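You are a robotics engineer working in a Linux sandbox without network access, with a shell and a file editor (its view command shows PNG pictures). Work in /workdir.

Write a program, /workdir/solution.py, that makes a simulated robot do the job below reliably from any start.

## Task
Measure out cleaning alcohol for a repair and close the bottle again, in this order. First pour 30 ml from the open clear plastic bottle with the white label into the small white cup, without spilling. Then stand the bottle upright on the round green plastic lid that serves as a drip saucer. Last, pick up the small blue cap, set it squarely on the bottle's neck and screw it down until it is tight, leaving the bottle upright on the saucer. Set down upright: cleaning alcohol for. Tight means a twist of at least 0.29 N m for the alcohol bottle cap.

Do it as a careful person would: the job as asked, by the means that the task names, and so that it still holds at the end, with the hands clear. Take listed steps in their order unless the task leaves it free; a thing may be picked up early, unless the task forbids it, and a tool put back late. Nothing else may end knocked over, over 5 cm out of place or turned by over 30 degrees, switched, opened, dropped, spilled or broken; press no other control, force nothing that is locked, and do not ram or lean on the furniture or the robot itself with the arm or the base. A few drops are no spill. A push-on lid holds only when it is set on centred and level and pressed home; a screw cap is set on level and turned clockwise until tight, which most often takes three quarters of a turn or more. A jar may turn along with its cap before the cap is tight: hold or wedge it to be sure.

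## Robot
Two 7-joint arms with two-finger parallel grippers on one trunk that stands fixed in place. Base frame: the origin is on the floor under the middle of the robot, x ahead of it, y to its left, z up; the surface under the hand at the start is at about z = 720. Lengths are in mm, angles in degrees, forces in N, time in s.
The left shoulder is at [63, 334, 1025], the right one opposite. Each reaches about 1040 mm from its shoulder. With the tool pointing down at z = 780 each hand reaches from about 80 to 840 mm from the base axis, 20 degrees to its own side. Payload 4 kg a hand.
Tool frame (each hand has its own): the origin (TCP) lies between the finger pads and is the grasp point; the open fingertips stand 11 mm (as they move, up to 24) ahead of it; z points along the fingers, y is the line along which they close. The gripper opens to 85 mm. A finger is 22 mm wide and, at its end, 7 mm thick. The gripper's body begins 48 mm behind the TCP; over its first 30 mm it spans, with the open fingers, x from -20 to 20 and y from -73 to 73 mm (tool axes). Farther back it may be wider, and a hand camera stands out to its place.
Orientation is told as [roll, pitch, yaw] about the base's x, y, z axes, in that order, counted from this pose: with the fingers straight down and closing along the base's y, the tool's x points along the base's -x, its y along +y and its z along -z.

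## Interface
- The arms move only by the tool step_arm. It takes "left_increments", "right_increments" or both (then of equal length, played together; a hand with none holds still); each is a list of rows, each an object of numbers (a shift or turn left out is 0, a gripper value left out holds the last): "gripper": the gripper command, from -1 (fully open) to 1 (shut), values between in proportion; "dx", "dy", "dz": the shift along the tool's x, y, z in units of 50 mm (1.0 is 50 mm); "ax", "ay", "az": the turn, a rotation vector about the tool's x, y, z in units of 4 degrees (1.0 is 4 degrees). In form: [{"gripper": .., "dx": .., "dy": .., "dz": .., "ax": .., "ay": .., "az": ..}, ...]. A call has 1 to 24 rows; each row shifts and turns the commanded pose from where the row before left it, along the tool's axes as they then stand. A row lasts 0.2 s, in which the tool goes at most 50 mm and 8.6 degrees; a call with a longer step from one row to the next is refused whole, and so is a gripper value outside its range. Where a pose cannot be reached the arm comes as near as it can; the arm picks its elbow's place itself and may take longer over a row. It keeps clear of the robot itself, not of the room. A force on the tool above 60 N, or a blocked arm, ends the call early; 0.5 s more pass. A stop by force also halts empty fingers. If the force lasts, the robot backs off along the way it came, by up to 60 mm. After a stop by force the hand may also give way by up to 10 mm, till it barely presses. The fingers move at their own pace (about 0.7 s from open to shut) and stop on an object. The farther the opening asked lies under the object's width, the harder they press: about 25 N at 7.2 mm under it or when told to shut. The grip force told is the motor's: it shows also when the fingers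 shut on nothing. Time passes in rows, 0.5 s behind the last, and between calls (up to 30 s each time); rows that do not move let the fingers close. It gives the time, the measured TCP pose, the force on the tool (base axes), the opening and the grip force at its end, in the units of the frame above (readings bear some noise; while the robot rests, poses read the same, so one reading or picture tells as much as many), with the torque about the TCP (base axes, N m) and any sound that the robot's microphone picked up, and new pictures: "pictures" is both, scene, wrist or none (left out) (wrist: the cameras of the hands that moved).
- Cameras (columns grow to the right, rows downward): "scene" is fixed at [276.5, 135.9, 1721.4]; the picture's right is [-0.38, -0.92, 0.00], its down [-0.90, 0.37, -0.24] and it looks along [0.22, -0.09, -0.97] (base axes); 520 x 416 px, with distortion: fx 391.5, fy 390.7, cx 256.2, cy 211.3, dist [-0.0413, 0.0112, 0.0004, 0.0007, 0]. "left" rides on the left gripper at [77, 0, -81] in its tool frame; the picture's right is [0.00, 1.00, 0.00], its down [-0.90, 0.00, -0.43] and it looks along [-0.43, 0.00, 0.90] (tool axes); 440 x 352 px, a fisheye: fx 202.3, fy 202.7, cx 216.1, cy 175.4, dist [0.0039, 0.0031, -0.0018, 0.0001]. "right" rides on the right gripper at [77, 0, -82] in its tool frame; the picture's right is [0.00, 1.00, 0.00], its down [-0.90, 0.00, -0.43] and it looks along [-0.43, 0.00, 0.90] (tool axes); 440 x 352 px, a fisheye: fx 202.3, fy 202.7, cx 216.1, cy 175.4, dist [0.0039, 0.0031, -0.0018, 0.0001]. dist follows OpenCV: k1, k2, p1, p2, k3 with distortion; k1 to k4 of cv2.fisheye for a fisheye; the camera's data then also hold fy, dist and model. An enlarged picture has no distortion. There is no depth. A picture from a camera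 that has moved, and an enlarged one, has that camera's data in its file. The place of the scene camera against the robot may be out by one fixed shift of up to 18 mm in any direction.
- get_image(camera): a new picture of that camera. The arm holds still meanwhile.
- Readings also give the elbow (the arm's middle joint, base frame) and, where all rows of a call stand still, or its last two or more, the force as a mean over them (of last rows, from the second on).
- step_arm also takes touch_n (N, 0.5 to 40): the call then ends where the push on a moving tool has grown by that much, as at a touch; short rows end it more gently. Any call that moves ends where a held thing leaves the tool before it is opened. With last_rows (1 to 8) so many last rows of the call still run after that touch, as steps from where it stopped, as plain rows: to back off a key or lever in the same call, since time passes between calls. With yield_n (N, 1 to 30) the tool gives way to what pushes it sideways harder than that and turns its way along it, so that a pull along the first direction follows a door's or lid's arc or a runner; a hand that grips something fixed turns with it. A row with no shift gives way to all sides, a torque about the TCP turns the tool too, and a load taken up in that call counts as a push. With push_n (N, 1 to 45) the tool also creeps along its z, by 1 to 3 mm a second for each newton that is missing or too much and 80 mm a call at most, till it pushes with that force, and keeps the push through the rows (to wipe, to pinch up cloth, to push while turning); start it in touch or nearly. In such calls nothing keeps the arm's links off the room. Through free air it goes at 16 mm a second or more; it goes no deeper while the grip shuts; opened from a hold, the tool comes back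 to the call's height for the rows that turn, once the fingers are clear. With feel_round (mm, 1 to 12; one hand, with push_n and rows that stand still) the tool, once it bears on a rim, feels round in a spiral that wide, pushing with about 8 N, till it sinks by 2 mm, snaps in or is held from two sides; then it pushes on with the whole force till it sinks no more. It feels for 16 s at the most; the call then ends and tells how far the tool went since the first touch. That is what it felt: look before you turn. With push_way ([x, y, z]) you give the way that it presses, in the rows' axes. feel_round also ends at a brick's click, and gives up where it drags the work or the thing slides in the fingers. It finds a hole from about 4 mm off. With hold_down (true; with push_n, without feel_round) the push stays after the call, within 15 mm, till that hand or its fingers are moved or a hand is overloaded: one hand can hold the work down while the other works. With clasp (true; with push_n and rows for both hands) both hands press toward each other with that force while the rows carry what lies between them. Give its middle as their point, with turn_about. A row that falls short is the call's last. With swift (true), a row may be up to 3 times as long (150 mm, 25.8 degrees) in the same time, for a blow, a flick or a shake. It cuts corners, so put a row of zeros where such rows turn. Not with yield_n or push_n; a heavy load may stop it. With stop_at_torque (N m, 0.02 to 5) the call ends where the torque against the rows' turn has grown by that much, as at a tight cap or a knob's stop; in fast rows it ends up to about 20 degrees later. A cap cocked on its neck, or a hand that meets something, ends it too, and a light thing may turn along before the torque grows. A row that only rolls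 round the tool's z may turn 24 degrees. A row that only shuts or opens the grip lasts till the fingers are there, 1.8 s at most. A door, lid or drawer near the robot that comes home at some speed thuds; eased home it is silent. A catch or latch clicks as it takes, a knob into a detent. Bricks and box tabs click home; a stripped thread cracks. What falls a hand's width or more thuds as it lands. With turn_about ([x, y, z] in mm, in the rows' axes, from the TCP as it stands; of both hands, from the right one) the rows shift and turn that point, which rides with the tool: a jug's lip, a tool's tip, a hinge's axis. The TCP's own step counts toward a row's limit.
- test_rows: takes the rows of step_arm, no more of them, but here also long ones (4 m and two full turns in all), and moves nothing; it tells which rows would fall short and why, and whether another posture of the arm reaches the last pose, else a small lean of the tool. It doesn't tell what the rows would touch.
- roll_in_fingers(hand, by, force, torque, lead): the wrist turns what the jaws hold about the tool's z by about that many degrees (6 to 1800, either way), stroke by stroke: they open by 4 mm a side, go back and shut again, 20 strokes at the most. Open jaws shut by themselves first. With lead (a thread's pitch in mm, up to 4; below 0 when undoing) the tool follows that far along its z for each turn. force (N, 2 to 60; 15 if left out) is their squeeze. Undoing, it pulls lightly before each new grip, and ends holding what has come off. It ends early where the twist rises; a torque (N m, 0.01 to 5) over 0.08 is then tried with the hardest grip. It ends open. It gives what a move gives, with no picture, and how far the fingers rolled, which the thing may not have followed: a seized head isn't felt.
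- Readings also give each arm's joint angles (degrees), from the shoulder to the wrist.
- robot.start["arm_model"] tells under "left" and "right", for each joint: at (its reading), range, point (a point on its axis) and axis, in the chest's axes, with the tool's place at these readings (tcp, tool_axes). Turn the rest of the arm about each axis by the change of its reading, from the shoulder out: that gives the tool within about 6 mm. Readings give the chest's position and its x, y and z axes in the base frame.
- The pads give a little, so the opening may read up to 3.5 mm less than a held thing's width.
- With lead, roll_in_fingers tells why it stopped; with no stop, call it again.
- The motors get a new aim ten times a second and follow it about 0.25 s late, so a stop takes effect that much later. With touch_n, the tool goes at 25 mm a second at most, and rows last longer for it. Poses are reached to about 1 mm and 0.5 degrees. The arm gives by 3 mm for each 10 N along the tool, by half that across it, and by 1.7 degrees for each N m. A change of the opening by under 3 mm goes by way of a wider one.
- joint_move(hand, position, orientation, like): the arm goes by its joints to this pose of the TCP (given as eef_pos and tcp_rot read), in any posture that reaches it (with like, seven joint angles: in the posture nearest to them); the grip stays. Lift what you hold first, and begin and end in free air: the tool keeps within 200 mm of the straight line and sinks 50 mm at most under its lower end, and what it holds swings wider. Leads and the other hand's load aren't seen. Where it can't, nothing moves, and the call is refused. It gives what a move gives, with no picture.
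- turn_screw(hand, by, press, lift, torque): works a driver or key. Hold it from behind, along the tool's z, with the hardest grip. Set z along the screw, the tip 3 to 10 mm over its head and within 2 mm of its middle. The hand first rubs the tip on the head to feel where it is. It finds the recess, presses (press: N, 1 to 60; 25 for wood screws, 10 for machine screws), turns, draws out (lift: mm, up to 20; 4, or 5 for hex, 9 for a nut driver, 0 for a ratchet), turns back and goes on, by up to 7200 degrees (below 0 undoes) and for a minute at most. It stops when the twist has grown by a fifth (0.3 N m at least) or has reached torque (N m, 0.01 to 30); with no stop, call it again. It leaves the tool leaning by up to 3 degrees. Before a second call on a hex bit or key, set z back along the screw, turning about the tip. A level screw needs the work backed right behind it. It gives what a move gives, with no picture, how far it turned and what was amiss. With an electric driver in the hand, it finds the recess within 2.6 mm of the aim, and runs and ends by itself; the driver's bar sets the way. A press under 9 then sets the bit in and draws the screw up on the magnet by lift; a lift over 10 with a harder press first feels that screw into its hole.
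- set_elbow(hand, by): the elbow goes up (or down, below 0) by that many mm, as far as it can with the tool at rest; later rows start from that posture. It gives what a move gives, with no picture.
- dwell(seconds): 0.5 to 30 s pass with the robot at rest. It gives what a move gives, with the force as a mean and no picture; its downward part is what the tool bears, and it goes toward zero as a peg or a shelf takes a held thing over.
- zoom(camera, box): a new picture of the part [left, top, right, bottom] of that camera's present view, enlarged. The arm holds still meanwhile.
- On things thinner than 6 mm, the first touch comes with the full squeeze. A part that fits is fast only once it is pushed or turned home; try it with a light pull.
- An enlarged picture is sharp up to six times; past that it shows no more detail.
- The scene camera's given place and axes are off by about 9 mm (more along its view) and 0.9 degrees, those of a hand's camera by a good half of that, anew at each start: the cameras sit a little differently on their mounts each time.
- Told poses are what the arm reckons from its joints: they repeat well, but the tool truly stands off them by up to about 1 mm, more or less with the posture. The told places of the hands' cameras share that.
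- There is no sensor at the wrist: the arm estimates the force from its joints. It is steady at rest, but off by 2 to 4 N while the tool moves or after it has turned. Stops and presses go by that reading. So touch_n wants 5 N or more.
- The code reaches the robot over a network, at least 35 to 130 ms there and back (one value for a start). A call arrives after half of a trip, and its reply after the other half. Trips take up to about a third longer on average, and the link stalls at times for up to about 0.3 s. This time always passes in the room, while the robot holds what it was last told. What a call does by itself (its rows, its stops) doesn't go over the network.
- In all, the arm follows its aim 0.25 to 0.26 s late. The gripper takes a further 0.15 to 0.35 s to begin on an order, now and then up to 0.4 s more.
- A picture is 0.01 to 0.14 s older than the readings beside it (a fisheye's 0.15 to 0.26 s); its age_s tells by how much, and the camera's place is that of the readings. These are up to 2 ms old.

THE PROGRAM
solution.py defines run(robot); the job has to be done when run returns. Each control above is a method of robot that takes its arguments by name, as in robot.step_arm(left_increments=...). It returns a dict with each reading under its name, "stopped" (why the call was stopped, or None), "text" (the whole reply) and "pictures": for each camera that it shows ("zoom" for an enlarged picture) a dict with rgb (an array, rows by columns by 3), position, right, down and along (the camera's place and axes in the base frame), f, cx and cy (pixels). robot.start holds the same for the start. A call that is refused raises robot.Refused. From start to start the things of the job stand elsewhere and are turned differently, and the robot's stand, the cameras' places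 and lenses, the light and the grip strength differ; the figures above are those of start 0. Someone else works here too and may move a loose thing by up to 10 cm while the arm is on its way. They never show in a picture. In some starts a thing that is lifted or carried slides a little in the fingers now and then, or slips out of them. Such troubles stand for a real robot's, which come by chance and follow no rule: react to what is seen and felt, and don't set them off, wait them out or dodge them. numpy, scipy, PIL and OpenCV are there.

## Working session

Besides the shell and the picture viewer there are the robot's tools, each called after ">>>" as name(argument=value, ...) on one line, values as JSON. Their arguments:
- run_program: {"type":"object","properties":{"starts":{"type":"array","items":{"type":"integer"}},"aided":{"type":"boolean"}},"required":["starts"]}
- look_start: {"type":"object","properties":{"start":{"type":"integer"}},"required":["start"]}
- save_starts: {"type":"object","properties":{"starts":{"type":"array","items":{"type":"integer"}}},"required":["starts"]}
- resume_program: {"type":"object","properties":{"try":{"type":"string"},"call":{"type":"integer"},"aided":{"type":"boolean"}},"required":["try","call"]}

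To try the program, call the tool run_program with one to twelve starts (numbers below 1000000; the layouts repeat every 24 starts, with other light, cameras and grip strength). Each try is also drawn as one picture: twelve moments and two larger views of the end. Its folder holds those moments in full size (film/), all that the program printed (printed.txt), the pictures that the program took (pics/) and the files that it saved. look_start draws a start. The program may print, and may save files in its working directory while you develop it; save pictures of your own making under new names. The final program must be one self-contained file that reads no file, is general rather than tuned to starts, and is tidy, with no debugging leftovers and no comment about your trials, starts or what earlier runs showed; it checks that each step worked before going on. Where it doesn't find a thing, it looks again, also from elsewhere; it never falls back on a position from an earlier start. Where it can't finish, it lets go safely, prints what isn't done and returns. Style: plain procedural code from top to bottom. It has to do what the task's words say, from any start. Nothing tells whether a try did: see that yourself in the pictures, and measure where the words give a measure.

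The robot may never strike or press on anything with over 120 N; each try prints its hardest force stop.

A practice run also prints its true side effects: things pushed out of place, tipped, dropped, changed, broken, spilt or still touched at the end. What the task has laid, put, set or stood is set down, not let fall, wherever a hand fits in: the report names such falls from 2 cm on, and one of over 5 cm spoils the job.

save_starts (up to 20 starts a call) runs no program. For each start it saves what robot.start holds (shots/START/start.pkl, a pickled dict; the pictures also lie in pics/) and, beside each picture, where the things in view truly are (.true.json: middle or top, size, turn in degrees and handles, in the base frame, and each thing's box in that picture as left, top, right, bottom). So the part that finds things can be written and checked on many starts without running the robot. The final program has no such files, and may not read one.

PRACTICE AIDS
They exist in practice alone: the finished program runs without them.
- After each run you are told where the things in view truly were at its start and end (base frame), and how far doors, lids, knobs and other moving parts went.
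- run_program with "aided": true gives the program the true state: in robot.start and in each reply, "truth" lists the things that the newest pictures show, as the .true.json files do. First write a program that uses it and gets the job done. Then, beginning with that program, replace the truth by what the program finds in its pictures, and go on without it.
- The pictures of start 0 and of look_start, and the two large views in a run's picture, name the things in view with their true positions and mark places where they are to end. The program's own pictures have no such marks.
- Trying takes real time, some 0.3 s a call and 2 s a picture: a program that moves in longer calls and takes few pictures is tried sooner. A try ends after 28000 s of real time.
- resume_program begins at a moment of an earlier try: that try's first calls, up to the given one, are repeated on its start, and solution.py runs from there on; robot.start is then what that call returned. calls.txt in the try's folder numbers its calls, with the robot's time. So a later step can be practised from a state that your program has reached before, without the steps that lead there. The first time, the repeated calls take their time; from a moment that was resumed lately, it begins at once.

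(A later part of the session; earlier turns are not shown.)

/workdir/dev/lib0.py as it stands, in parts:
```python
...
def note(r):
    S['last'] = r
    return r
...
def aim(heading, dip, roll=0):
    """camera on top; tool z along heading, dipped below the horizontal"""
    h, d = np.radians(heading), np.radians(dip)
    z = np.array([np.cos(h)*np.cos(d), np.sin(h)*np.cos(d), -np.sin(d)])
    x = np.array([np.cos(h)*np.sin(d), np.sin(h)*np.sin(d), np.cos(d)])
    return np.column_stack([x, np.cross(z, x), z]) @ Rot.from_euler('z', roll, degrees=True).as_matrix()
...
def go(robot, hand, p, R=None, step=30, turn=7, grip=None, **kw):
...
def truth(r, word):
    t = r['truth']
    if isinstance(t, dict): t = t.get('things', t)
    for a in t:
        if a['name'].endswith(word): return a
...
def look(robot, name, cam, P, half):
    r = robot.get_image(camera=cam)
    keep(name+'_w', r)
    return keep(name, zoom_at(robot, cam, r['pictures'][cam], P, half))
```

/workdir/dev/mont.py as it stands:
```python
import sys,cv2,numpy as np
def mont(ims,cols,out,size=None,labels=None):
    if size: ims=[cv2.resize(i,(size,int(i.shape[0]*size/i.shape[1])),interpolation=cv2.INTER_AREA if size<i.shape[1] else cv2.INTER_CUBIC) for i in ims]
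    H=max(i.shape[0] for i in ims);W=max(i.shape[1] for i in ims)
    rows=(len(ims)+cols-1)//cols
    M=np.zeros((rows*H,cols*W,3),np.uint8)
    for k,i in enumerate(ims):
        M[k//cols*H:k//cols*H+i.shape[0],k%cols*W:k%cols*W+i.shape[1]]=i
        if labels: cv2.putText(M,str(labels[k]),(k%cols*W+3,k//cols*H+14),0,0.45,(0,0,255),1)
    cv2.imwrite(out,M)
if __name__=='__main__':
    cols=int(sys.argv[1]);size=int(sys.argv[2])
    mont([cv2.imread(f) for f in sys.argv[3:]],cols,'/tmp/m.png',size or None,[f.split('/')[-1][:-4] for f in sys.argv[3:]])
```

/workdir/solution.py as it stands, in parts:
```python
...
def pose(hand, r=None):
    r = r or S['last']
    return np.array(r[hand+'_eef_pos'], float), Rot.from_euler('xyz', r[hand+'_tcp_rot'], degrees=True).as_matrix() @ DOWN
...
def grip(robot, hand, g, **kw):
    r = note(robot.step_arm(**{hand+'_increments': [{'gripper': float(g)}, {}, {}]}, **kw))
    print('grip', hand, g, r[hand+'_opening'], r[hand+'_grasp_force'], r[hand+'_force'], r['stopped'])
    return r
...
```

>>> resume_program(try="007_start0", call=73, aided=true)

```text
start 0: the program ran to its end; ended at 163 s after 45 calls; force stops 0; side effects: dish was pushed out of place; alcohol is still touched; alcohol/cap is still touched; picture: runs/009_start0/film.png
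truly, at the start (base frame, mm): cleaning alcohol bottle middle [400.0, 193.0, 777.0], turned 6.0 degrees; parts washing cup middle [651.0, 241.0, 745.0], turned -153.0 degrees; green plastic lid middle [748.0, 26.0, 724.0], turned 176.0 degrees; alcohol bottle cap middle [550.0, -105.0, 721.0], turned 90.0 degrees; blackened fuse middle [550.0, -255.0, 723.0], turned 100.0 degrees; glass fuse middle [500.0, -255.0, 723.0], turned 100.0 degrees; dusting brush middle [548.0, -415.0, 724.0], turned 10.0 degrees
truly, at the end (base frame, mm): cleaning alcohol bottle middle [618.0, 13.0, 780.0], turned 31.0 degrees; parts washing cup middle [651.0, 241.0, 745.0], turned -153.0 degrees; green plastic lid middle [619.0, 14.0, 724.0], turned 180.0 degrees; alcohol bottle cap middle [618.0, 13.0, 855.0], turned 20.0 degrees; blackened fuse middle [550.0, -255.0, 723.0], turned 100.0 degrees; glass fuse middle [500.0, -255.0, 723.0], turned 100.0 degrees; spares drawer middle [456.0, 220.0, 556.0], slid to 0.0 (shut 0.0, open 280.0); dusting brush middle [548.0, -415.0, 724.0], turned 10.0 degrees; tool drawer middle [456.0, -340.0, 556.0], slid to 0.0 (shut 0.0, open 280.0)
truly, parts that move: spares drawer slides from 0 (shut) to 280 (open) mm: 0 at the start, 0 to 0 on the way, 0 at the end; tool drawer slides from 0 (shut) to 280 (open) mm: 0 at the start, 0 to 0 on the way, 0 at the end
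 2.6, -0.2] q [-8.0, 75.7, -32.3, 116.6, 29.5, -63.6, 32.9] t 145.5
STOPPED stopped in row 16 (left hand): the force on the tool changed by as much as was asked; the 
go left [617.   16.1 767.6] err [ 0.  -0.2 10.7] [-0.2  0.2 -0.2] F [-1.0, -0.3, 0.8] q [-8.0, 77.6, -31.9, 115.6, 30.7, -64.3, 32.8] t 149.2
foot [618.99087807  13.51340874 722.72985886]
grip left -1 84.7 0.1 [0.5, 0.1, 1.0] None
{'name': 'cleaning alcohol bottle', 'centre': [618.0, 14.0, 780.0], 'size': [50.0, 50.0, 115.0], 'yaw': 31.0, 'tilt': 0, 'foot_top_z': [723.0, 838.0]} {'name': 'green plastic lid', 'centre': [619.0, 14.0, 724.0], 'size': [112.0, 112.0, 9.0], 'yaw': 180.0, 'tilt': 0, 'foot_top_z': [720.0, 729.0]}
go left [611.   21.  776.4] err [0.  0.6 0. ] [-0.1 -0.3  0.1] F [0.2, 1.1, 0.1] q [-9.6, 83.4, -30.9, 114.7, 37.9, -72.0, 34.4] t 151.8
go left [611.   21.  776.4] err [ 0.1 -0.4  0.1] [ 0.3  0.2 -0.2] F [-0.7, 1.4, 0.7] q [-9.5, 84.1, -31.1, 114.5, 37.9, -72.8, 34.6] t 152.5
grip left -0.35 58.0 0.1 [-1.5, 1.0, 0.6] None
grip left 1 48.8 24.8 [-1.4, 1.6, 0.3] None
{'name': 'cleaning alcohol bottle', 'centre': [618.0, 13.0, 780.0], 'size': [50.0, 50.0, 115.0], 'yaw': 31.0, 'tilt': 0, 'foot_top_z': [723.0, 838.0]} {'name': 'green plastic lid', 'centre': [619.0, 14.0, 724.0], 'size': [112.0, 112.0, 9.0], 'yaw': 180.0, 'tilt': 0, 'foot_top_z': [720.0, 729.0]}
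go right [618.  13. 943.] err [-0.2  0.  -0.3] [ 0.1 -0.1 -0.2] F [1.0, -1.8, 0.1] q [35.6, 54.1, 13.7, 39.7, -11.2, 86.9, -71.7] t 159.1
go right [618.  13. 898.] err [-0.2  0.6  0.9] [0.1 0.2 0.2] F [1.8, -0.7, 1.2] q [36.3, 55.2, 13.6, 45.7, -11.2, 80.0, -71.6] t 160.7
{'name': 'alcohol bottle cap', 'centre': [618.0, 14.0, 877.0], 'size': [27.0, 27.0, 3.0], 'yaw': 20.0, 'tilt': 1, 'foot_top_z': [875.0, 878.0]}
{'name': 'alcohol bottle cap', 'centre': [618.0, 13.0, 876.0], 'size': [27.0, 27.0, 3.0], 'yaw': 20.0, 'tilt': 1, 'foot_top_z': [874.0, 878.0]}
go right [618.  13. 878.] err [ 0.5 -0.9 -0.2] [-0.1 -0.2  0.3] F [1.2, -1.3, -0.7] q [36.0, 56.3, 13.3, 47.3, -11.5, 77.6, -71.2] t 162.0
{'name': 'alcohol bottle cap', 'centre': [618.0, 13.0, 855.0], 'size': [27.0, 27.0, 3.0], 'yaw': 20.0, 'tilt': 1, 'foot_top_z': [853.0, 857.0]}
{'name': 'alcohol bottle cap', 'centre': [618.0, 13.0, 855.0], 'size': [27.0, 27.0, 3.0], 'yaw': 20.0, 'tilt': 1, 'foot_top_z': [853.0, 857.0]} {'name': 'cleaning alcohol bottle', 'centre': [618.0, 13.0, 780.0], 'size': [50.0, 50.0, 115.0], 'yaw': 31.0, 'tilt': 0, 'foot_top_z': [723.0, 838.0]}
```

```bash
cd /workdir; tail -2 runs/009_start0/calls.txt; (cd runs/009_start0/pics;  python3 /workdir/dev/mont.py 4 400 $(ls *zoom.png | tail -4)); cat dev/lib0.py > solution.py; cat >> solution.py <<'E'
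def extra(r):
    return [l for l in r['text'].split('\n') if not l.startswith(('left_','right_','chest','clock'))]
def st(robot, name, r, pic=True):
    note(r)
    print(name, r['clock'], r['right_eef_pos'], r['right_tcp_rot'], 'o', r['right_opening'], r['right_grasp_force'], 'F', r['right_force'], 'M', r['right_moment'], r['left_moment'], extra(r))
    if pic:
        t = look(robot, name, 'left', np.array([618,13,838.]), 25); c=truth(t,'cap'); b=truth(t,'bottle')
        print('    ', c and (c['centre'], c['yaw'], c['tilt'], c['foot_top_z']), b['centre'], b['yaw'], b['tilt'])
def run(robot):
    note(robot.start)
    Z = np.array([0,0,1.]); B=np.array([618,13,723.]); R = aim(-45, 90)
    r = go(robot, 'right', B+Z*130, R, step=1.1, touch_n=6); st(robot,'touch',r)
    r = robot.step_arm(right_increments=[{}]*4, push_n=5); st(robot,'push',r)
    for k in range(3):
        r = robot.step_arm(right_increments=[{'az':2}]*6, push_n=5, stop_at_torque=0.15); st(robot,'turn%d'%k,r)
    for k in range(3):
        r = robot.roll_in_fingers(hand='right', by=360, force=15, torque=0.35, lead=3); st(robot,'roll%d'%k,r)
E
```

```text
117 162.2 s zoom
118 163.2 s dwell
```

View /tmp/m.png

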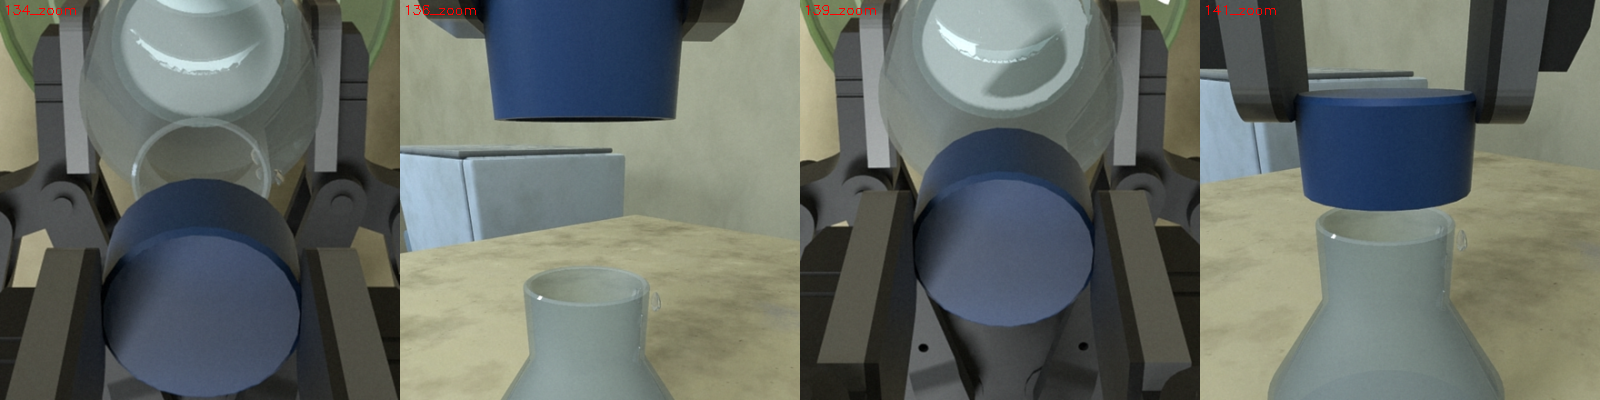

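>>> resume_program(try="009_start0", call=118, aided=true)

```text
start 0: the program ran to its end; ended at 180 s after 24 calls; force stops 0; side effects: dish was pushed out of place; alcohol is still touched; picture: runs/010_start0/film.png
truly, at the start (base frame, mm): cleaning alcohol bottle middle [400.0, 193.0, 777.0], turned 6.0 degrees; parts washing cup middle [651.0, 241.0, 745.0], turned -153.0 degrees; green plastic lid middle [748.0, 26.0, 724.0], turned 176.0 degrees; alcohol bottle cap middle [550.0, -105.0, 721.0], turned 90.0 degrees; blackened fuse middle [550.0, -255.0, 723.0], turned 100.0 degrees; glass fuse middle [500.0, -255.0, 723.0], turned 100.0 degrees; dusting brush middle [548.0, -415.0, 724.0], turned 10.0 degrees
truly, at the end (base frame, mm): cleaning alcohol bottle middle [609.0, 16.0, 782.0], turned 33.0 degrees; parts washing cup middle [651.0, 241.0, 745.0], turned -153.0 degrees; green plastic lid middle [618.0, 16.0, 724.0], turned -179.0 degrees; alcohol bottle cap middle [609.0, 16.0, 843.0], turned -123.0 degrees; blackened fuse middle [550.0, -255.0, 723.0], turned 100.0 degrees; glass fuse middle [500.0, -255.0, 723.0], turned 100.0 degrees; spares drawer middle [456.0, 220.0, 556.0], slid to 0.0 (shut 0.0, open 280.0); dusting brush middle [548.0, -415.0, 724.0], turned 10.0 degrees; tool drawer middle [456.0, -340.0, 556.0], slid to 0.0 (shut 0.0, open 280.0)
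truly, parts that move: spares drawer slides from 0 (shut) to 280 (open) mm: 0 at the start, 0 to 0 on the way, 0 at the end; tool drawer slides from 0 (shut) to 280 (open) mm: 0 at the start, 0 to 0 on the way, 0 at the end
 of: [120.0, -270.0]", "stopped in row 16 (right hand): the force on the tool changed by as much as was asked; the commanded pose now lies on the row's line, as far along as the tool got"]
     ([618.0, 13.0, 843.0], 20.0, 1, [841.0, 844.0]) [617.0, 13.0, 780.0] 31.0 0
push 167.7 [618.1, 13.0, 864.9] [-0.1, 0.1, 135.2] o 27.6 13.5 F [-2.4, -0.5, 5.3] M [0.05, -0.12, 0.02] [0.07, 0.11, 0.07] ["right joints allow a turn about the tool's z of: [120.0, -270.0]"]
     ([618.0, 13.0, 843.0], 20.0, 1, [841.0, 844.0]) [617.0, 14.0, 780.0] 31.0 0
turn0 169.6 [618.0, 12.8, 864.4] [0.0, 0.0, 87.1] o 27.6 13.2 F [-1.8, -1.6, 3.1] M [0.17, 0.06, -0.12] [0.13, -0.04, -0.08] ["right joints allow a turn about the tool's z of: [70.0, -320.0]"]
     ([618.0, 13.0, 842.0], -28.0, 1, [840.0, 844.0]) [617.0, 14.0, 781.0] 31.0 1
turn1 171.5 [617.9, 13.0, 864.0] [0.0, 0.3, 39.1] o 27.6 13.7 F [-1.6, -4.1, 6.2] M [0.5, 0.18, -0.2] [0.18, 0.06, -0.14] ["right joints allow a turn about the tool's z of: [20.0, -360.0]"]
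     ([618.0, 13.0, 842.0], -76.0, 1, [840.0, 843.0]) [618.0, 14.0, 781.0] 31.0 1
turn2 173.3 [568.9, 5.7, 820.5] [-1.7, 10.5, 11.0] o 21.3 0.1 F [2.3, -2.9, -0.3] M [0.57, 0.16, -0.06] [0.2, 0.25, -0.08] ['right hand out of reach, approached as far as the arm can: row 4 (row 4: joint 7 at its end (1 is at the shoulder); short by 0.0 mm and 1.0 degrees)', "right joints allow a turn about the tool's z of: [0.0, -360.0]", 'stopped in row 5 (right hand): the held thing left the tool; the commanded pose is now the measured one']
     ([608.0, 16.0, 842.0], -123.0, 0, [841.0, 844.0]) [608.0, 16.0, 782.0] 33.0 0
roll0 176.0 [567.8, 6.6, 819.5] [-1.8, 10.7, 11.2] o 0.0 18.7 F [1.7, -2.6, -0.5] M [0.59, 0.16, -0.15] [0.34, 0.15, -0.1] ['fingers rolled: 0.0', 'strokes: 0', 'stopped: the jaws are shut, and hold nothing']
     ([609.0, 16.0, 843.0], -123.0, 0, [841.0, 844.0]) [609.0, 16.0, 782.0] 33.0 0
roll1 178.2 [567.8, 6.5, 819.5] [-1.8, 10.7, 11.2] o 0.0 18.4 F [2.5, -2.4, -0.8] M [0.57, 0.24, -0.17] [0.32, 0.2, -0.13] ['fingers rolled: 0.0', 'strokes: 0', 'stopped: the jaws are shut, and hold nothing']
     ([609.0, 16.0, 843.0], -123.0, 0, [841.0, 844.0]) [609.0, 16.0, 782.0] 33.0 0
roll2 180.3 [567.8, 6.5, 819.5] [-1.8, 10.7, 11.2] o 0.0 18.3 F [2.6, -2.5, -0.9] M [0.59, 0.27, -0.18] [0.22, 0.14, -0.01] ['fingers rolled: 0.0', 'strokes: 0', 'stopped: the jaws are shut, and hold nothing']
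     ([609.0, 16.0, 843.0], -123.0, 0, [841.0, 844.0]) [609.0, 16.0, 782.0] 33.0 0
```

```bash
cd /workdir; python3 - <<'E'
s=open('solution.py').read()
s=s.replace("""    for k in range(3):
        r = robot.step_arm(right_increments=[{'az':2}]*6, push_n=5, stop_at_torque=0.15); st(robot,'turn%d'%k,r)
    for k in range(3):
        r = robot.roll_in_fingers(hand='right', by=360, force=15, torque=0.35, lead=3); st(robot,'roll%d'%k,r)
""","""    for k in range(7):
        r = robot.roll_in_fingers(hand='right', by=120, force=15, torque=0.35, lead=3); st(robot,'roll%d'%k,r)
""")
open('solution.py','w').write(s)
E
```

```text
(no output)
```

>>> resume_program(try="009_start0", call=118, aided=true)

```text
start 0: the program ran to its end; ended at 288 s after 27 calls; force stops 0; side effects: dish was pushed out of place; alcohol is still touched; alcohol/cap is still touched; picture: runs/011_start0/film.png
truly, at the start (base frame, mm): cleaning alcohol bottle middle [400.0, 193.0, 777.0], turned 6.0 degrees; parts washing cup middle [651.0, 241.0, 745.0], turned -153.0 degrees; green plastic lid middle [748.0, 26.0, 724.0], turned 176.0 degrees; alcohol bottle cap middle [550.0, -105.0, 721.0], turned 90.0 degrees; blackened fuse middle [550.0, -255.0, 723.0], turned 100.0 degrees; glass fuse middle [500.0, -255.0, 723.0], turned 100.0 degrees; dusting brush middle [548.0, -415.0, 724.0], turned 10.0 degrees
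truly, at the end (base frame, mm): cleaning alcohol bottle middle [617.0, 13.0, 781.0], turned 32.0 degrees; parts washing cup middle [651.0, 241.0, 745.0], turned -153.0 degrees; green plastic lid middle [621.0, 15.0, 724.0], turned 180.0 degrees; alcohol bottle cap middle [618.0, 13.0, 840.0], turned 116.0 degrees; blackened fuse middle [550.0, -255.0, 723.0], turned 100.0 degrees; glass fuse middle [500.0, -255.0, 723.0], turned 100.0 degrees; spares drawer middle [456.0, 220.0, 556.0], slid to 0.0 (shut 0.0, open 280.0); dusting brush middle [548.0, -415.0, 724.0], turned 10.0 degrees
truly, parts that move: spares drawer slides from 0 (shut) to 280 (open) mm: 0 at the start, 0 to 0 on the way, 0 at the end
ght hand): the force on the tool changed by as much as was asked; the commanded pose now lies on the row's line, as far along as the tool got"]
     ([618.0, 13.0, 843.0], 20.0, 1, [841.0, 844.0]) [617.0, 13.0, 781.0] 31.0 1
push 167.7 [618.1, 13.0, 865.0] [0.0, -0.1, 135.2] o 27.6 13.4 F [-3.0, -1.5, 5.3] M [0.07, -0.17, 0.06] [0.16, 0.12, 0.09] ["right joints allow a turn about the tool's z of: [120.0, -270.0]"]
     ([618.0, 14.0, 843.0], 20.0, 1, [841.0, 844.0]) [617.0, 13.0, 781.0] 31.0 1
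roll0 190.3 [617.8, 13.6, 864.3] [-0.1, -0.1, 135.2] o 41.6 0.0 F [-0.4, -0.2, -1.8] M [0.16, 0.03, -0.23] [0.34, -0.01, 0.1] ['fingers rolled: 120.0', 'strokes: 3']
     ([618.0, 13.0, 841.0], -103.0, 0, [840.0, 843.0]) [617.0, 13.0, 780.0] 31.0 0
roll1 214.0 [617.2, 13.7, 862.6] [-0.3, 0.3, 71.8] o 40.1 0.0 F [0.3, -1.5, 0.7] M [0.27, 0.07, -0.25] [0.15, -0.1, 0.09] ['fingers rolled: 120.0', 'strokes: 3']
     ([618.0, 13.0, 840.0], 134.0, 0, [838.0, 841.0]) [617.0, 14.0, 780.0] 31.0 0
roll2 237.6 [617.3, 14.3, 862.1] [-0.9, 0.3, 57.1] o 41.2 0.1 F [0.5, -1.9, -0.5] M [0.43, -0.13, -0.04] [0.18, -0.05, 0.14] ['fingers rolled: 11.0', 'strokes: 2', 'stopped: the twist at the wrist rose to the torque asked for']
     ([618.0, 13.0, 840.0], 117.0, 0, [838.0, 841.0]) [617.0, 13.0, 780.0] 32.0 0
roll3 264.1 [617.0, 14.9, 862.8] [-1.7, 0.7, 111.8] o 41.6 0.1 F [-1.2, -0.3, -1.8] M [0.1, -0.29, -0.14] [0.48, 0.12, 0.07] ['fingers rolled: 2.0', 'strokes: 2', 'stopped: the twist at the wrist rose to the torque asked for']
     ([618.0, 13.0, 840.0], 116.0, 0, [838.0, 841.0]) [617.0, 14.0, 780.0] 32.0 0
roll4 283.5 [616.0, 16.1, 865.3] [-1.8, 0.0, 95.2] o 40.1 0.0 F [0.2, -0.4, -0.4] M [0.1, -0.06, -0.13] [0.24, 0.18, -0.26] ['fingers rolled: 2.0', 'strokes: 2', 'stopped: the twist at the wrist rose to the torque asked for']
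     ([618.0, 13.0, 840.0], 116.0, 1, [838.0, 841.0]) [617.0, 13.0, 781.0] 32.0 1
roll5 285.9 [616.0, 16.1, 865.4] [-1.8, 0.0, 95.2] o 0.0 20.2 F [0.8, -0.3, -0.6] M [0.01, 0.08, -0.01] [0.29, 0.03, 0.08] ['fingers rolled: 0.0', 'strokes: 0', 'stopped: the jaws are shut, and hold nothing']
     ([618.0, 13.0, 840.0], 116.0, 1, [838.0, 841.0]) [617.0, 13.0, 781.0] 32.0 1
roll6 288.0 [616.0, 16.1, 865.4] [-1.8, 0.0, 95.2] o 0.0 20.7 F [1.0, 0.0, -0.6] M [-0.02, 0.09, -0.02] [0.32, 0.0, 0.06] ['fingers rolled: 0.0', 'strokes: 0', 'stopped: the jaws are shut, and hold nothing']
     ([618.0, 13.0, 840.0], 116.0, 1, [838.0, 841.0]) [617.0, 13.0, 781.0] 32.0 1
```

```bash
cd /workdir; cat runs/011_start0/printed.txt; (cd runs/011_start0/pics;  python3 /workdir/dev/mont.py 5 300 $(ls *zoom.png | tail -9))
```

```text
STOPPED stopped in row 16 (right hand): the force on the tool changed by as much as was asked; the
go right [618.  13. 853.] err [ 0.1 -0.2 12. ] [-0.  -0.1 -0.2] F [-1.7, -0.1, -0.1] q [36.1, 56.8, 13.2, 48.7, -11.5, 75.6, -70.7] t 166.2
touch 166.2 [618.1, 12.8, 865.0] [0.0, -0.1, 135.2] o 27.6 13.5 F [-1.7, -0.1, -0.1] M [0.03, -0.25, 0.06] [0.04, -0.03, 0.07] ["right joints allow a turn about the tool's z of: [120.0, -270.0]", "stopped in row 16 (right hand): the force on the tool changed by as much as was asked; the commanded pose now lies on the row's line, as far along as the tool got"]
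     ([618.0, 13.0, 843.0], 20.0, 1, [841.0, 844.0]) [617.0, 13.0, 781.0] 31.0 1
push 167.7 [618.1, 13.0, 865.0] [0.0, -0.1, 135.2] o 27.6 13.4 F [-3.0, -1.5, 5.3] M [0.07, -0.17, 0.06] [0.16, 0.12, 0.09] ["right joints allow a turn about the tool's z of: [120.0, -270.0]"]
     ([618.0, 14.0, 843.0], 20.0, 1, [841.0, 844.0]) [617.0, 13.0, 781.0] 31.0 1
roll0 190.3 [617.8, 13.6, 864.3] [-0.1, -0.1, 135.2] o 41.6 0.0 F [-0.4, -0.2, -1.8] M [0.16, 0.03, -0.23] [0.34, -0.01, 0.1] ['fingers rolled: 120.0', 'strokes: 3']
     ([618.0, 13.0, 841.0], -103.0, 0, [840.0, 843.0]) [617.0, 13.0, 780.0] 31.0 0
roll1 214.0 [617.2, 13.7, 862.6] [-0.3, 0.3, 71.8] o 40.1 0.0 F [0.3, -1.5, 0.7] M [0.27, 0.07, -0.25] [0.15, -0.1, 0.09] ['fingers rolled: 120.0', 'strokes: 3']
     ([618.0, 13.0, 840.0], 134.0, 0, [838.0, 841.0]) [617.0, 14.0, 780.0] 31.0 0
roll2 237.6 [617.3, 14.3, 862.1] [-0.9, 0.3, 57.1] o 41.2 0.1 F [0.5, -1.9, -0.5] M [0.43, -0.13, -0.04] [0.18, -0.05, 0.14] ['fingers rolled: 11.0', 'strokes: 2', 'stopped: the twist at the wrist rose to the torque asked for']
     ([618.0, 13.0, 840.0], 117.0, 0, [838.0, 841.0]) [617.0, 13.0, 780.0] 32.0 0
roll3 264.1 [617.0, 14.9, 862.8] [-1.7, 0.7, 111.8] o 41.6 0.1 F [-1.2, -0.3, -1.8] M [0.1, -0.29, -0.14] [0.48, 0.12, 0.07] ['fingers rolled: 2.0', 'strokes: 2', 'stopped: the twist at the wrist rose to the torque asked for']
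     ([618.0, 13.0, 840.0], 116.0, 0, [838.0, 841.0]) [617.0, 14.0, 780.0] 32.0 0
roll4 283.5 [616.0, 16.1, 865.3] [-1.8, 0.0, 95.2] o 40.1 0.0 F [0.2, -0.4, -0.4] M [0.1, -0.06, -0.13] [0.24, 0.18, -0.26] ['fingers rolled: 2.0', 'strokes: 2', 'stopped: the twist at the wrist rose to the torque asked for']
     ([618.0, 13.0, 840.0], 116.0, 1, [838.0, 841.0]) [617.0, 13.0, 781.0] 32.0 1
roll5 285.9 [616.0, 16.1, 865.4] [-1.8, 0.0, 95.2] o 0.0 20.2 F [0.8, -0.3, -0.6] M [0.01, 0.08, -0.01] [0.29, 0.03, 0.08] ['fingers rolled: 0.0', 'strokes: 0', 'stopped: the jaws are shut, and hold nothing']
     ([618.0, 13.0, 840.0], 116.0, 1, [838.0, 841.0]) [617.0, 13.0, 781.0] 32.0 1
roll6 288.0 [616.0, 16.1, 865.4] [-1.8, 0.0, 95.2] o 0.0 20.7 F [1.0, 0.0, -0.6] M [-0.02, 0.09, -0.02] [0.32, 0.0, 0.06] ['fingers rolled: 0.0', 'strokes: 0', 'stopped: the jaws are shut, and hold nothing']
     ([618.0, 13.0, 840.0], 116.0, 1, [838.0, 841.0]) [617.0, 13.0, 781.0] 32.0 1
```

View /tmp/m.png

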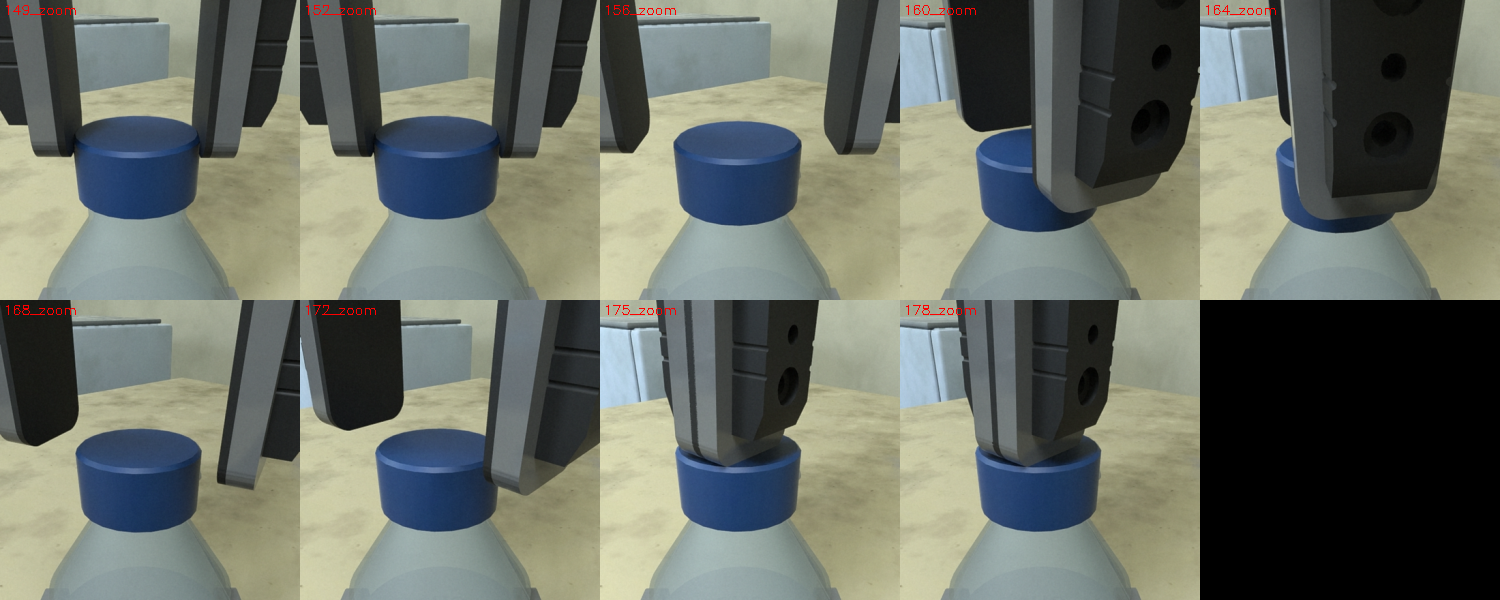

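```bash
cd /workdir; python3 - <<'E'
s=open('solution.py').read()
s=s[:s.index("def run(robot):")]+'''
def run(robot):
    note(robot.start)
    Z = np.array([0,0,1.]); B=np.array([617.7,13.3,723.]); R = aim(-5, 90)
    for k,off in enumerate([7,5,4,3,2]):
        d = np.array([1,1,0])/2**.5*off
        go(robot, 'right', B+d+Z*150, R, step=3)
        go(robot, 'right', B+d+Z*148, R, step=3)
        r = go(robot, 'right', B+d+Z*130, R, step=1.0, touch_n=5); st(robot,'touch%d'%off,r)
        r = robot.step_arm(right_increments=[{}]*5, push_n=5); st(robot,'push%d'%off,r)
        go(robot, 'right', pose('right')[0]+Z*10, R, step=2)
    go(robot, 'right', B+Z*148, R, step=3)
    r = go(robot, 'right', B+Z*130, R, step=1.0, touch_n=5); st(robot,'touch',r)
    r = robot.step_arm(right_increments=[{}]*4+[{'az':2}]*12, push_n=5); st(robot,'turn',r)
    grip(robot,'right',0.1)
    go(robot, 'right', B+Z*135, R, step=3)
    r = robot.roll_in_fingers(hand='right', by=720, force=15, torque=0.06, lead=3); st(robot,'roll',r)
    go(robot, 'right', B+Z*133, R, step=3)
    grip(robot,'right',1)
    for k in range(16):
        r = robot.step_arm(right_increments=[{'az':0.5}]*2+[{}]*2); st(robot,'t%d'%k,r)
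'''
s=s.replace("if not l.startswith(('left_','right_','chest','clock'))]","if not l.startswith(('left_','right_','chest','clock','right joints','stopped in'))]")
s=s.replace("t = look(robot, name, 'left', np.array([618,13,838.]), 25)","t = robot.get_image(camera='left')")
open('solution.py','w').write(s)
E
```

```text
(no output)
```

>>> resume_program(try="009_start0", call=118, aided=true)

```text
start 0: the program ran to its end; ended at 268 s after 78 calls; force stops 0; side effects: dish was pushed out of place; alcohol is still touched; alcohol/cap is still touched; picture: runs/012_start0/film.png
truly, at the start (base frame, mm): cleaning alcohol bottle middle [400.0, 193.0, 777.0], turned 6.0 degrees; parts washing cup middle [651.0, 241.0, 745.0], turned -153.0 degrees; green plastic lid middle [748.0, 26.0, 724.0], turned 176.0 degrees; alcohol bottle cap middle [550.0, -105.0, 721.0], turned 90.0 degrees; blackened fuse middle [550.0, -255.0, 723.0], turned 100.0 degrees; glass fuse middle [500.0, -255.0, 723.0], turned 100.0 degrees; dusting brush middle [548.0, -415.0, 724.0], turned 10.0 degrees
truly, at the end (base frame, mm): cleaning alcohol bottle middle [617.0, 14.0, 780.0], turned 30.0 degrees; parts washing cup middle [651.0, 241.0, 745.0], turned -153.0 degrees; green plastic lid middle [619.0, 14.0, 724.0], turned 180.0 degrees; alcohol bottle cap middle [618.0, 14.0, 840.0], turned 148.0 degrees; blackened fuse middle [550.0, -255.0, 723.0], turned 100.0 degrees; glass fuse middle [500.0, -255.0, 723.0], turned 100.0 degrees; spares drawer middle [456.0, 220.0, 556.0], slid to 0.0 (shut 0.0, open 280.0); dusting brush middle [548.0, -415.0, 724.0], turned 10.0 degrees
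truly, parts that move: spares drawer slides from 0 (shut) to 280 (open) mm: 0 at the start, 0 to 0 on the way, 0 at the end
t4 252.6 [617.4, 13.7, 856.6] [-0.1, -0.1, 156.3] o 27.9 24.1 F [0.9, 0.1, -3.5] M [0.07, -0.05, 0.5] [0.24, -0.08, -0.49] []
     ([617.0, 14.0, 840.0], 152.0, 0, [838.0, 841.0]) [617.0, 14.0, 780.0] 31.0 0
t5 254.0 [617.7, 14.0, 856.6] [-0.1, -0.1, 152.0] o 27.9 24.6 F [0.8, -0.5, -2.9] M [0.03, 0.06, 0.53] [0.32, 0.04, -0.49] []
     ([618.0, 14.0, 840.0], 148.0, 0, [838.0, 841.0]) [617.0, 14.0, 780.0] 31.0 0
t6 255.4 [617.6, 14.0, 856.6] [-0.1, 0.0, 148.2] o 27.9 25.2 F [0.3, 0.9, -3.4] M [-0.05, 0.11, 0.45] [0.41, -0.08, -0.45] []
     ([618.0, 14.0, 840.0], 149.0, 0, [838.0, 841.0]) [618.0, 14.0, 780.0] 31.0 0
t7 256.8 [617.6, 14.1, 856.6] [0.2, 0.0, 144.1] o 27.9 24.5 F [-0.8, 0.6, -3.0] M [-0.16, -0.15, 0.53] [0.09, -0.23, -0.66] []
     ([618.0, 14.0, 840.0], 148.0, 0, [838.0, 841.0]) [618.0, 14.0, 780.0] 31.0 0
t8 258.2 [617.7, 13.8, 856.6] [0.0, -0.1, 140.3] o 27.6 25.0 F [-0.7, 1.1, -3.3] M [-0.13, 0.05, 0.45] [0.32, -0.09, -0.43] []
     ([618.0, 14.0, 840.0], 149.0, 0, [838.0, 841.0]) [618.0, 14.0, 780.0] 31.0 0
t9 259.6 [618.2, 13.6, 856.6] [0.0, -0.1, 136.1] o 27.6 25.4 F [0.0, -0.3, -3.6] M [-0.09, -0.04, 0.29] [0.15, -0.28, -0.33] []
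     ([618.0, 14.0, 840.0], 149.0, 0, [838.0, 841.0]) [618.0, 14.0, 780.0] 31.0 0
t10 260.9 [617.7, 13.8, 856.6] [-0.1, -0.1, 132.4] o 27.6 24.2 F [1.1, -0.9, -3.9] M [0.06, 0.05, 0.37] [0.46, -0.05, -0.32] []
     ([617.0, 14.0, 840.0], 149.0, 0, [838.0, 841.0]) [617.0, 14.0, 780.0] 31.0 0
t11 262.3 [617.1, 14.1, 856.7] [0.1, 0.0, 128.0] o 27.6 24.8 F [1.5, 0.5, -3.5] M [0.26, -0.05, 0.33] [0.37, -0.06, -0.3] []
     ([617.0, 14.0, 840.0], 149.0, 0, [838.0, 841.0]) [617.0, 14.0, 780.0] 31.0 0
t12 263.7 [617.3, 14.4, 856.8] [0.0, -0.2, 123.9] o 27.6 25.0 F [-1.2, 2.5, -3.3] M [0.14, -0.25, 0.34] [0.41, 0.18, -0.4] []
     ([618.0, 13.0, 840.0], 149.0, 0, [838.0, 841.0]) [618.0, 13.0, 780.0] 31.0 0
t13 265.1 [617.0, 14.4, 856.8] [-0.1, 0.0, 120.0] o 27.2 25.3 F [-0.2, 3.0, -4.2] M [-0.02, -0.08, 0.4] [0.47, -0.02, -0.72] []
     ([618.0, 13.0, 840.0], 148.0, 0, [838.0, 841.0]) [618.0, 13.0, 780.0] 31.0 0
t14 266.4 [617.5, 14.5, 856.8] [0.2, 0.1, 116.4] o 27.6 24.6 F [0.8, 2.4, -2.9] M [0.08, 0.09, 0.49] [0.44, 0.13, -0.84] []
     ([618.0, 13.0, 840.0], 148.0, 0, [838.0, 841.0]) [618.0, 13.0, 780.0] 31.0 0
t15 267.8 [617.4, 14.3, 856.7] [0.0, -0.1, 112.1] o 27.6 24.6 F [0.8, 1.0, -1.8] M [0.05, 0.03, 0.52] [0.29, -0.12, -0.8] []
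     ([618.0, 14.0, 840.0], 148.0, 0, [838.0, 841.0]) [617.0, 14.0, 780.0] 30.0 0
```

```bash
cd /workdir; grep -v '^go\|force on the tool' runs/012_start0/printed.txt | head -44
```

```text
touch7 168.5 [622.9, 18.3, 861.5] [0.1, 0.3, 175.2] o 27.6 13.8 F [1.5, -0.8, 0.9] M [0.17, 0.31, 0.07] [0.25, -0.13, 0.2] []
     ([623.0, 18.0, 839.0], 60.0, 1, [838.0, 841.0]) [617.0, 13.0, 780.0] 31.0 0
push7 170.1 [623.0, 18.4, 861.5] [0.2, 0.3, 175.2] o 27.6 14.0 F [0.2, -1.8, 5.6] M [0.13, 0.38, 0.07] [0.24, -0.12, 0.14] []
     ([623.0, 19.0, 839.0], 60.0, 1, [838.0, 841.0]) [617.0, 13.0, 780.0] 31.0 0
touch5 176.7 [621.6, 17.2, 861.6] [-0.1, -0.4, 175.0] o 27.6 13.3 F [0.8, 0.5, 0.8] M [-0.1, 0.2, -0.02] [0.41, 0.09, -0.07] []
     ([621.0, 17.0, 839.0], 60.0, 1, [838.0, 841.0]) [617.0, 13.0, 780.0] 31.0 0
push5 178.3 [621.8, 17.3, 861.6] [0.0, -0.3, 175.0] o 27.6 12.6 F [-0.8, -0.4, 5.6] M [-0.16, 0.22, -0.05] [0.19, 0.07, -0.1] []
     ([621.0, 17.0, 839.0], 60.0, 1, [838.0, 841.0]) [617.0, 13.0, 780.0] 31.0 0
touch4 185.2 [620.6, 16.5, 861.7] [0.1, 0.1, 175.0] o 27.6 13.2 F [0.6, -0.8, -0.6] M [0.07, 0.09, 0.07] [0.1, -0.02, -0.02] []
     ([620.0, 17.0, 839.0], 60.0, 1, [838.0, 841.0]) [617.0, 13.0, 780.0] 31.0 0
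push4 186.9 [620.8, 16.7, 861.7] [0.1, 0.2, 175.0] o 27.6 13.0 F [-1.2, -1.8, 4.9] M [0.0, 0.13, 0.07] [0.17, -0.01, 0.16] []
     ([621.0, 17.0, 839.0], 60.0, 1, [838.0, 841.0]) [617.0, 13.0, 780.0] 31.0 0
touch3 193.3 [619.5, 15.3, 861.7] [0.1, 0.0, 175.0] o 27.6 13.8 F [-1.0, 0.2, 3.1] M [-0.06, -0.17, 0.08] [0.01, -0.11, 0.06] []
     ([619.0, 15.0, 839.0], 60.0, 1, [838.0, 841.0]) [617.0, 13.0, 780.0] 31.0 0
push3 195.0 [619.7, 15.5, 861.6] [0.0, 0.1, 175.0] o 27.6 12.7 F [-1.5, 0.2, 5.2] M [-0.08, -0.19, 0.08] [0.05, -0.25, 0.15] []
     ([619.0, 16.0, 839.0], 60.0, 1, [838.0, 841.0]) [617.0, 13.0, 780.0] 31.0 0
touch2 200.6 [618.9, 14.4, 864.7] [-0.8, 0.0, 175.0] o 27.6 13.7 F [-0.7, -0.7, 1.4] M [0.22, -0.17, 0.06] [0.28, 0.1, -0.2] []
     ([619.0, 15.0, 843.0], 60.0, 1, [841.0, 845.0]) [618.0, 14.0, 781.0] 32.0 1
push2 202.1 [619.2, 14.6, 864.7] [-0.6, -0.1, 175.0] o 27.6 13.5 F [-2.4, -1.6, 6.1] M [0.17, -0.09, 0.04] [0.03, 0.21, -0.08] []
     ([619.0, 15.0, 843.0], 60.0, 1, [841.0, 845.0]) [618.0, 14.0, 781.0] 32.0 1
touch 207.8 [618.4, 14.3, 864.7] [-0.4, 0.1, 175.1] o 27.6 13.2 F [0.2, 0.1, -2.3] M [0.26, -0.09, 0.09] [-0.03, 0.09, 0.29] []
     ([618.0, 14.0, 843.0], 60.0, 1, [841.0, 844.0]) [618.0, 14.0, 780.0] 32.0 0
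turn 211.7 [618.3, 14.0, 863.8] [-0.4, 0.2, 79.2] o 27.6 13.5 F [-1.7, -1.6, 6.6] M [-0.05, -0.02, -0.02] [0.17, 0.16, 0.1] []
     ([619.0, 14.0, 842.0], -36.0, 1, [840.0, 843.0]) [618.0, 14.0, 780.0] 32.0 0
grip right 0.1 38.8 0.1 [0.0, -1.3, -2.0] None
roll 242.7 [618.1, 13.6, 850.9] [-1.2, -0.2, -156.6] o 41.6 0.1 F [-0.2, -1.4, -4.2] M [0.25, -0.11, -0.08] [0.37, 0.01, -0.08] ['fingers rolled: 141.0', 'strokes: 4', 'stopped: the twist at the wrist rose to the torque asked for']
     ([618.0, 14.0, 840.0], 170.0, 0, [838.0, 841.0]) [618.0, 14.0, 780.0] 32.0 0
grip right 1 27.9 24.5 [1.5, 1.0, -3.5] None
t0 247.1 [617.7, 13.7, 856.8] [-0.2, -0.1, 171.6] o 27.9 25.5 F [3.5, -0.5, -0.9] M [0.18, 0.51, 0.23] [0.14, 0.03, -0.37] []
     ([618.0, 14.0, 840.0], 167.0, 0, [838.0, 841.0]) [618.0, 14.0, 780.0] 31.0 0
t1 248.5 [617.9, 13.9, 856.8] [0.0, -0.2, 167.9] o 27.9 25.1 F [1.5, -0.1, -1.0] M [0.06, 0.2, 0.31] [0.21, 0.09, -0.32] []
     ([618.0, 14.0, 840.0], 163.0, 0, [838.0, 841.0]) [618.0, 14.0, 780.0] 31.0 0
t2 249.9 [617.7, 14.0, 856.7] [0.0, 0.0, 163.7] o 27.9 24.6 F [0.4, -0.4, -2.4] M [0.0, 0.02, 0.39] [0.01, -0.01, -0.45] []
     ([618.0, 14.0, 840.0], 159.0, 0, [838.0, 841.0]) [618.0, 14.0, 780.0] 31.0 0
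t3 251.3 [617.7, 13.9, 856.7] [-0.2, -0.1, 160.2] o 27.9 24.7 F [0.1, -0.3, -3.4] M [-0.08, -0.07, 0.43] [0.16, 0.01, -0.46] []
     ([618.0, 14.0, 840.0], 155.0, 0, [838.0, 841.0]) [618.0, 14.0, 780.0] 31.0 0
t4 252.6 [617.4, 13.7, 856.6] [-0.1, -0.1, 156.3] o 27.9 24.1 F [0.9, 0.1, -3.5] M [0.07, -0.05, 0.5] [0.24, -0.08, -0.49] []
     ([617.0, 14.0, 840.0], 152.0, 0, [838.0, 841.0]) [617.0, 14.0, 780.0] 31.0 0
t5 254.0 [617.7, 14.0, 856.6] [-0.1, -0.1, 152.0] o 27.9 24.6 F [0.8, -0.5, -2.9] M [0.03, 0.06, 0.53] [0.32, 0.04, -0.49] []
     ([618.0, 14.0, 840.0], 148.0, 0, [838.0, 841.0]) [617.0, 14.0, 780.0] 31.0 0
t6 255.4 [617.6, 14.0, 856.6] [-0.1, 0.0, 148.2] o 27.9 25.2 F [0.3, 0.9, -3.4] M [-0.05, 0.11, 0.45] [0.41, -0.08, -0.45] []
     ([618.0, 14.0, 840.0], 149.0, 0, [838.0, 841.0]) [618.0, 14.0, 780.0] 31.0 0
t7 256.8 [617.6, 14.1, 856.6] [0.2, 0.0, 144.1] o 27.9 24.5 F [-0.8, 0.6, -3.0] M [-0.16, -0.15, 0.53] [0.09, -0.23, -0.66] []
     ([618.0, 14.0, 840.0], 148.0, 0, [838.0, 841.0]) [618.0, 14.0, 780.0] 31.0 0
```

```bash
cd /workdir; cat > /tmp/a.py <<'E'
import pickle,numpy as np,json
def bp(s,u,v,z):
    p=pickle.load(open(f'shots/{s}/start.pkl','rb'))['pictures']['scene']
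    a,b=(u-p['cx'])/p['f'],(v-p['cy'])/p['fy'];k=1+p['dist'][0]*(a*a+b*b)
    d=p['right']*a/k+p['down']*b/k+p['along']
    return np.round(p['position']+d*(z-p['position'][2])/d[2])
print('platform',bp(13,605-520,95,897),bp(13,985-520,200,897),bp(14,1437-1040,135,897),bp(14,1420-1040,40,897),bp(20,332,930-832,897))
print('table',bp(0,10,58,720),bp(0,95,348,720),bp(0,514,178,720),bp(8,168,890-832,720),bp(8,497,1013-832,720),bp(16,58,705-416,720),bp(16,373,550-416,720),bp(16,515,783-416,720),bp(3,1840-1560,28,720))
for s in range(40):
    th={}
    for c in ['scene','left','right']:
        for t in json.load(open(f'shots/{s}/pics/000_{c}.true.json'))['things']: th[t['name']]=t
    print(s%24,[t['centre'][:2] for n,t in th.items() if 'fuse' in n],end='; ')
E
python3 /tmp/a.py
```

```text
platform [ 195. -384.  897.] [199. 365. 897.] [214. 378. 897.] [-13. 399. 897.] [244. 409. 897.]
table [1220.  539.  720.] [334. 540. 720.] [ 317. -646.  720.] [1095.  562.  720.] [1079. -617.  720.] [ 388. -639.  720.] [374. 565. 720.] [1262.  569.  720.] [233. 490. 720.]
0 [[550.0, -255.0], [500.0, -255.0]]; 1 [[601.0, -300.0]]; 2 [[550.0, -193.0], [600.0, -193.0]]; 3 [[455.0, -350.0], [405.0, -350.0]]; 4 [[483.0, -300.0], [533.0, -300.0]]; 5 [[500.0, -120.0]]; 6 []; 7 [[362.0, -300.0], [312.0, -300.0]]; 8 []; 9 []; 10 [[634.0, -250.0]]; 11 [[636.0, -250.0], [686.0, -250.0]]; 12 [[500.0, -258.0]]; 13 [[390.0, -300.0], [340.0, -300.0]]; 14 [[450.0, -284.0], [500.0, -284.0]]; 15 [[428.0, -250.0], [378.0, -250.0]]; 16 [[492.0, -300.0], [542.0, -300.0]]; 17 [[387.0, -350.0], [337.0, -350.0]]; 18 [[590.0, -300.0]]; 19 [[550.0, -233.0]]; 20 [[699.0, -350.0]]; 21 [[450.0, -300.0], [400.0, -300.0]]; 22 []; 23 []; 0 []; 1 [[651.0, -300.0]]; 2 [[600.0, -193.0]]; 3 [[455.0, -350.0], [405.0, -350.0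]]; 4 [[483.0, -300.0], [533.0, -300.0]]; 5 [[500.0, -120.0]]; 6 []; 7 [[362.0, -300.0], [312.0, -300.0]]; 8 [[651.0, -250.0]]; 9 []; 10 [[584.0, -250.0], [634.0, -250.0]]; 11 []; 12 []; 13 [[390.0, -300.0], [340.0, -300.0]]; 14 [[500.0, -284.0], [450.0, -284.0]]; 15 [[428.0, -250.0]]; 
```

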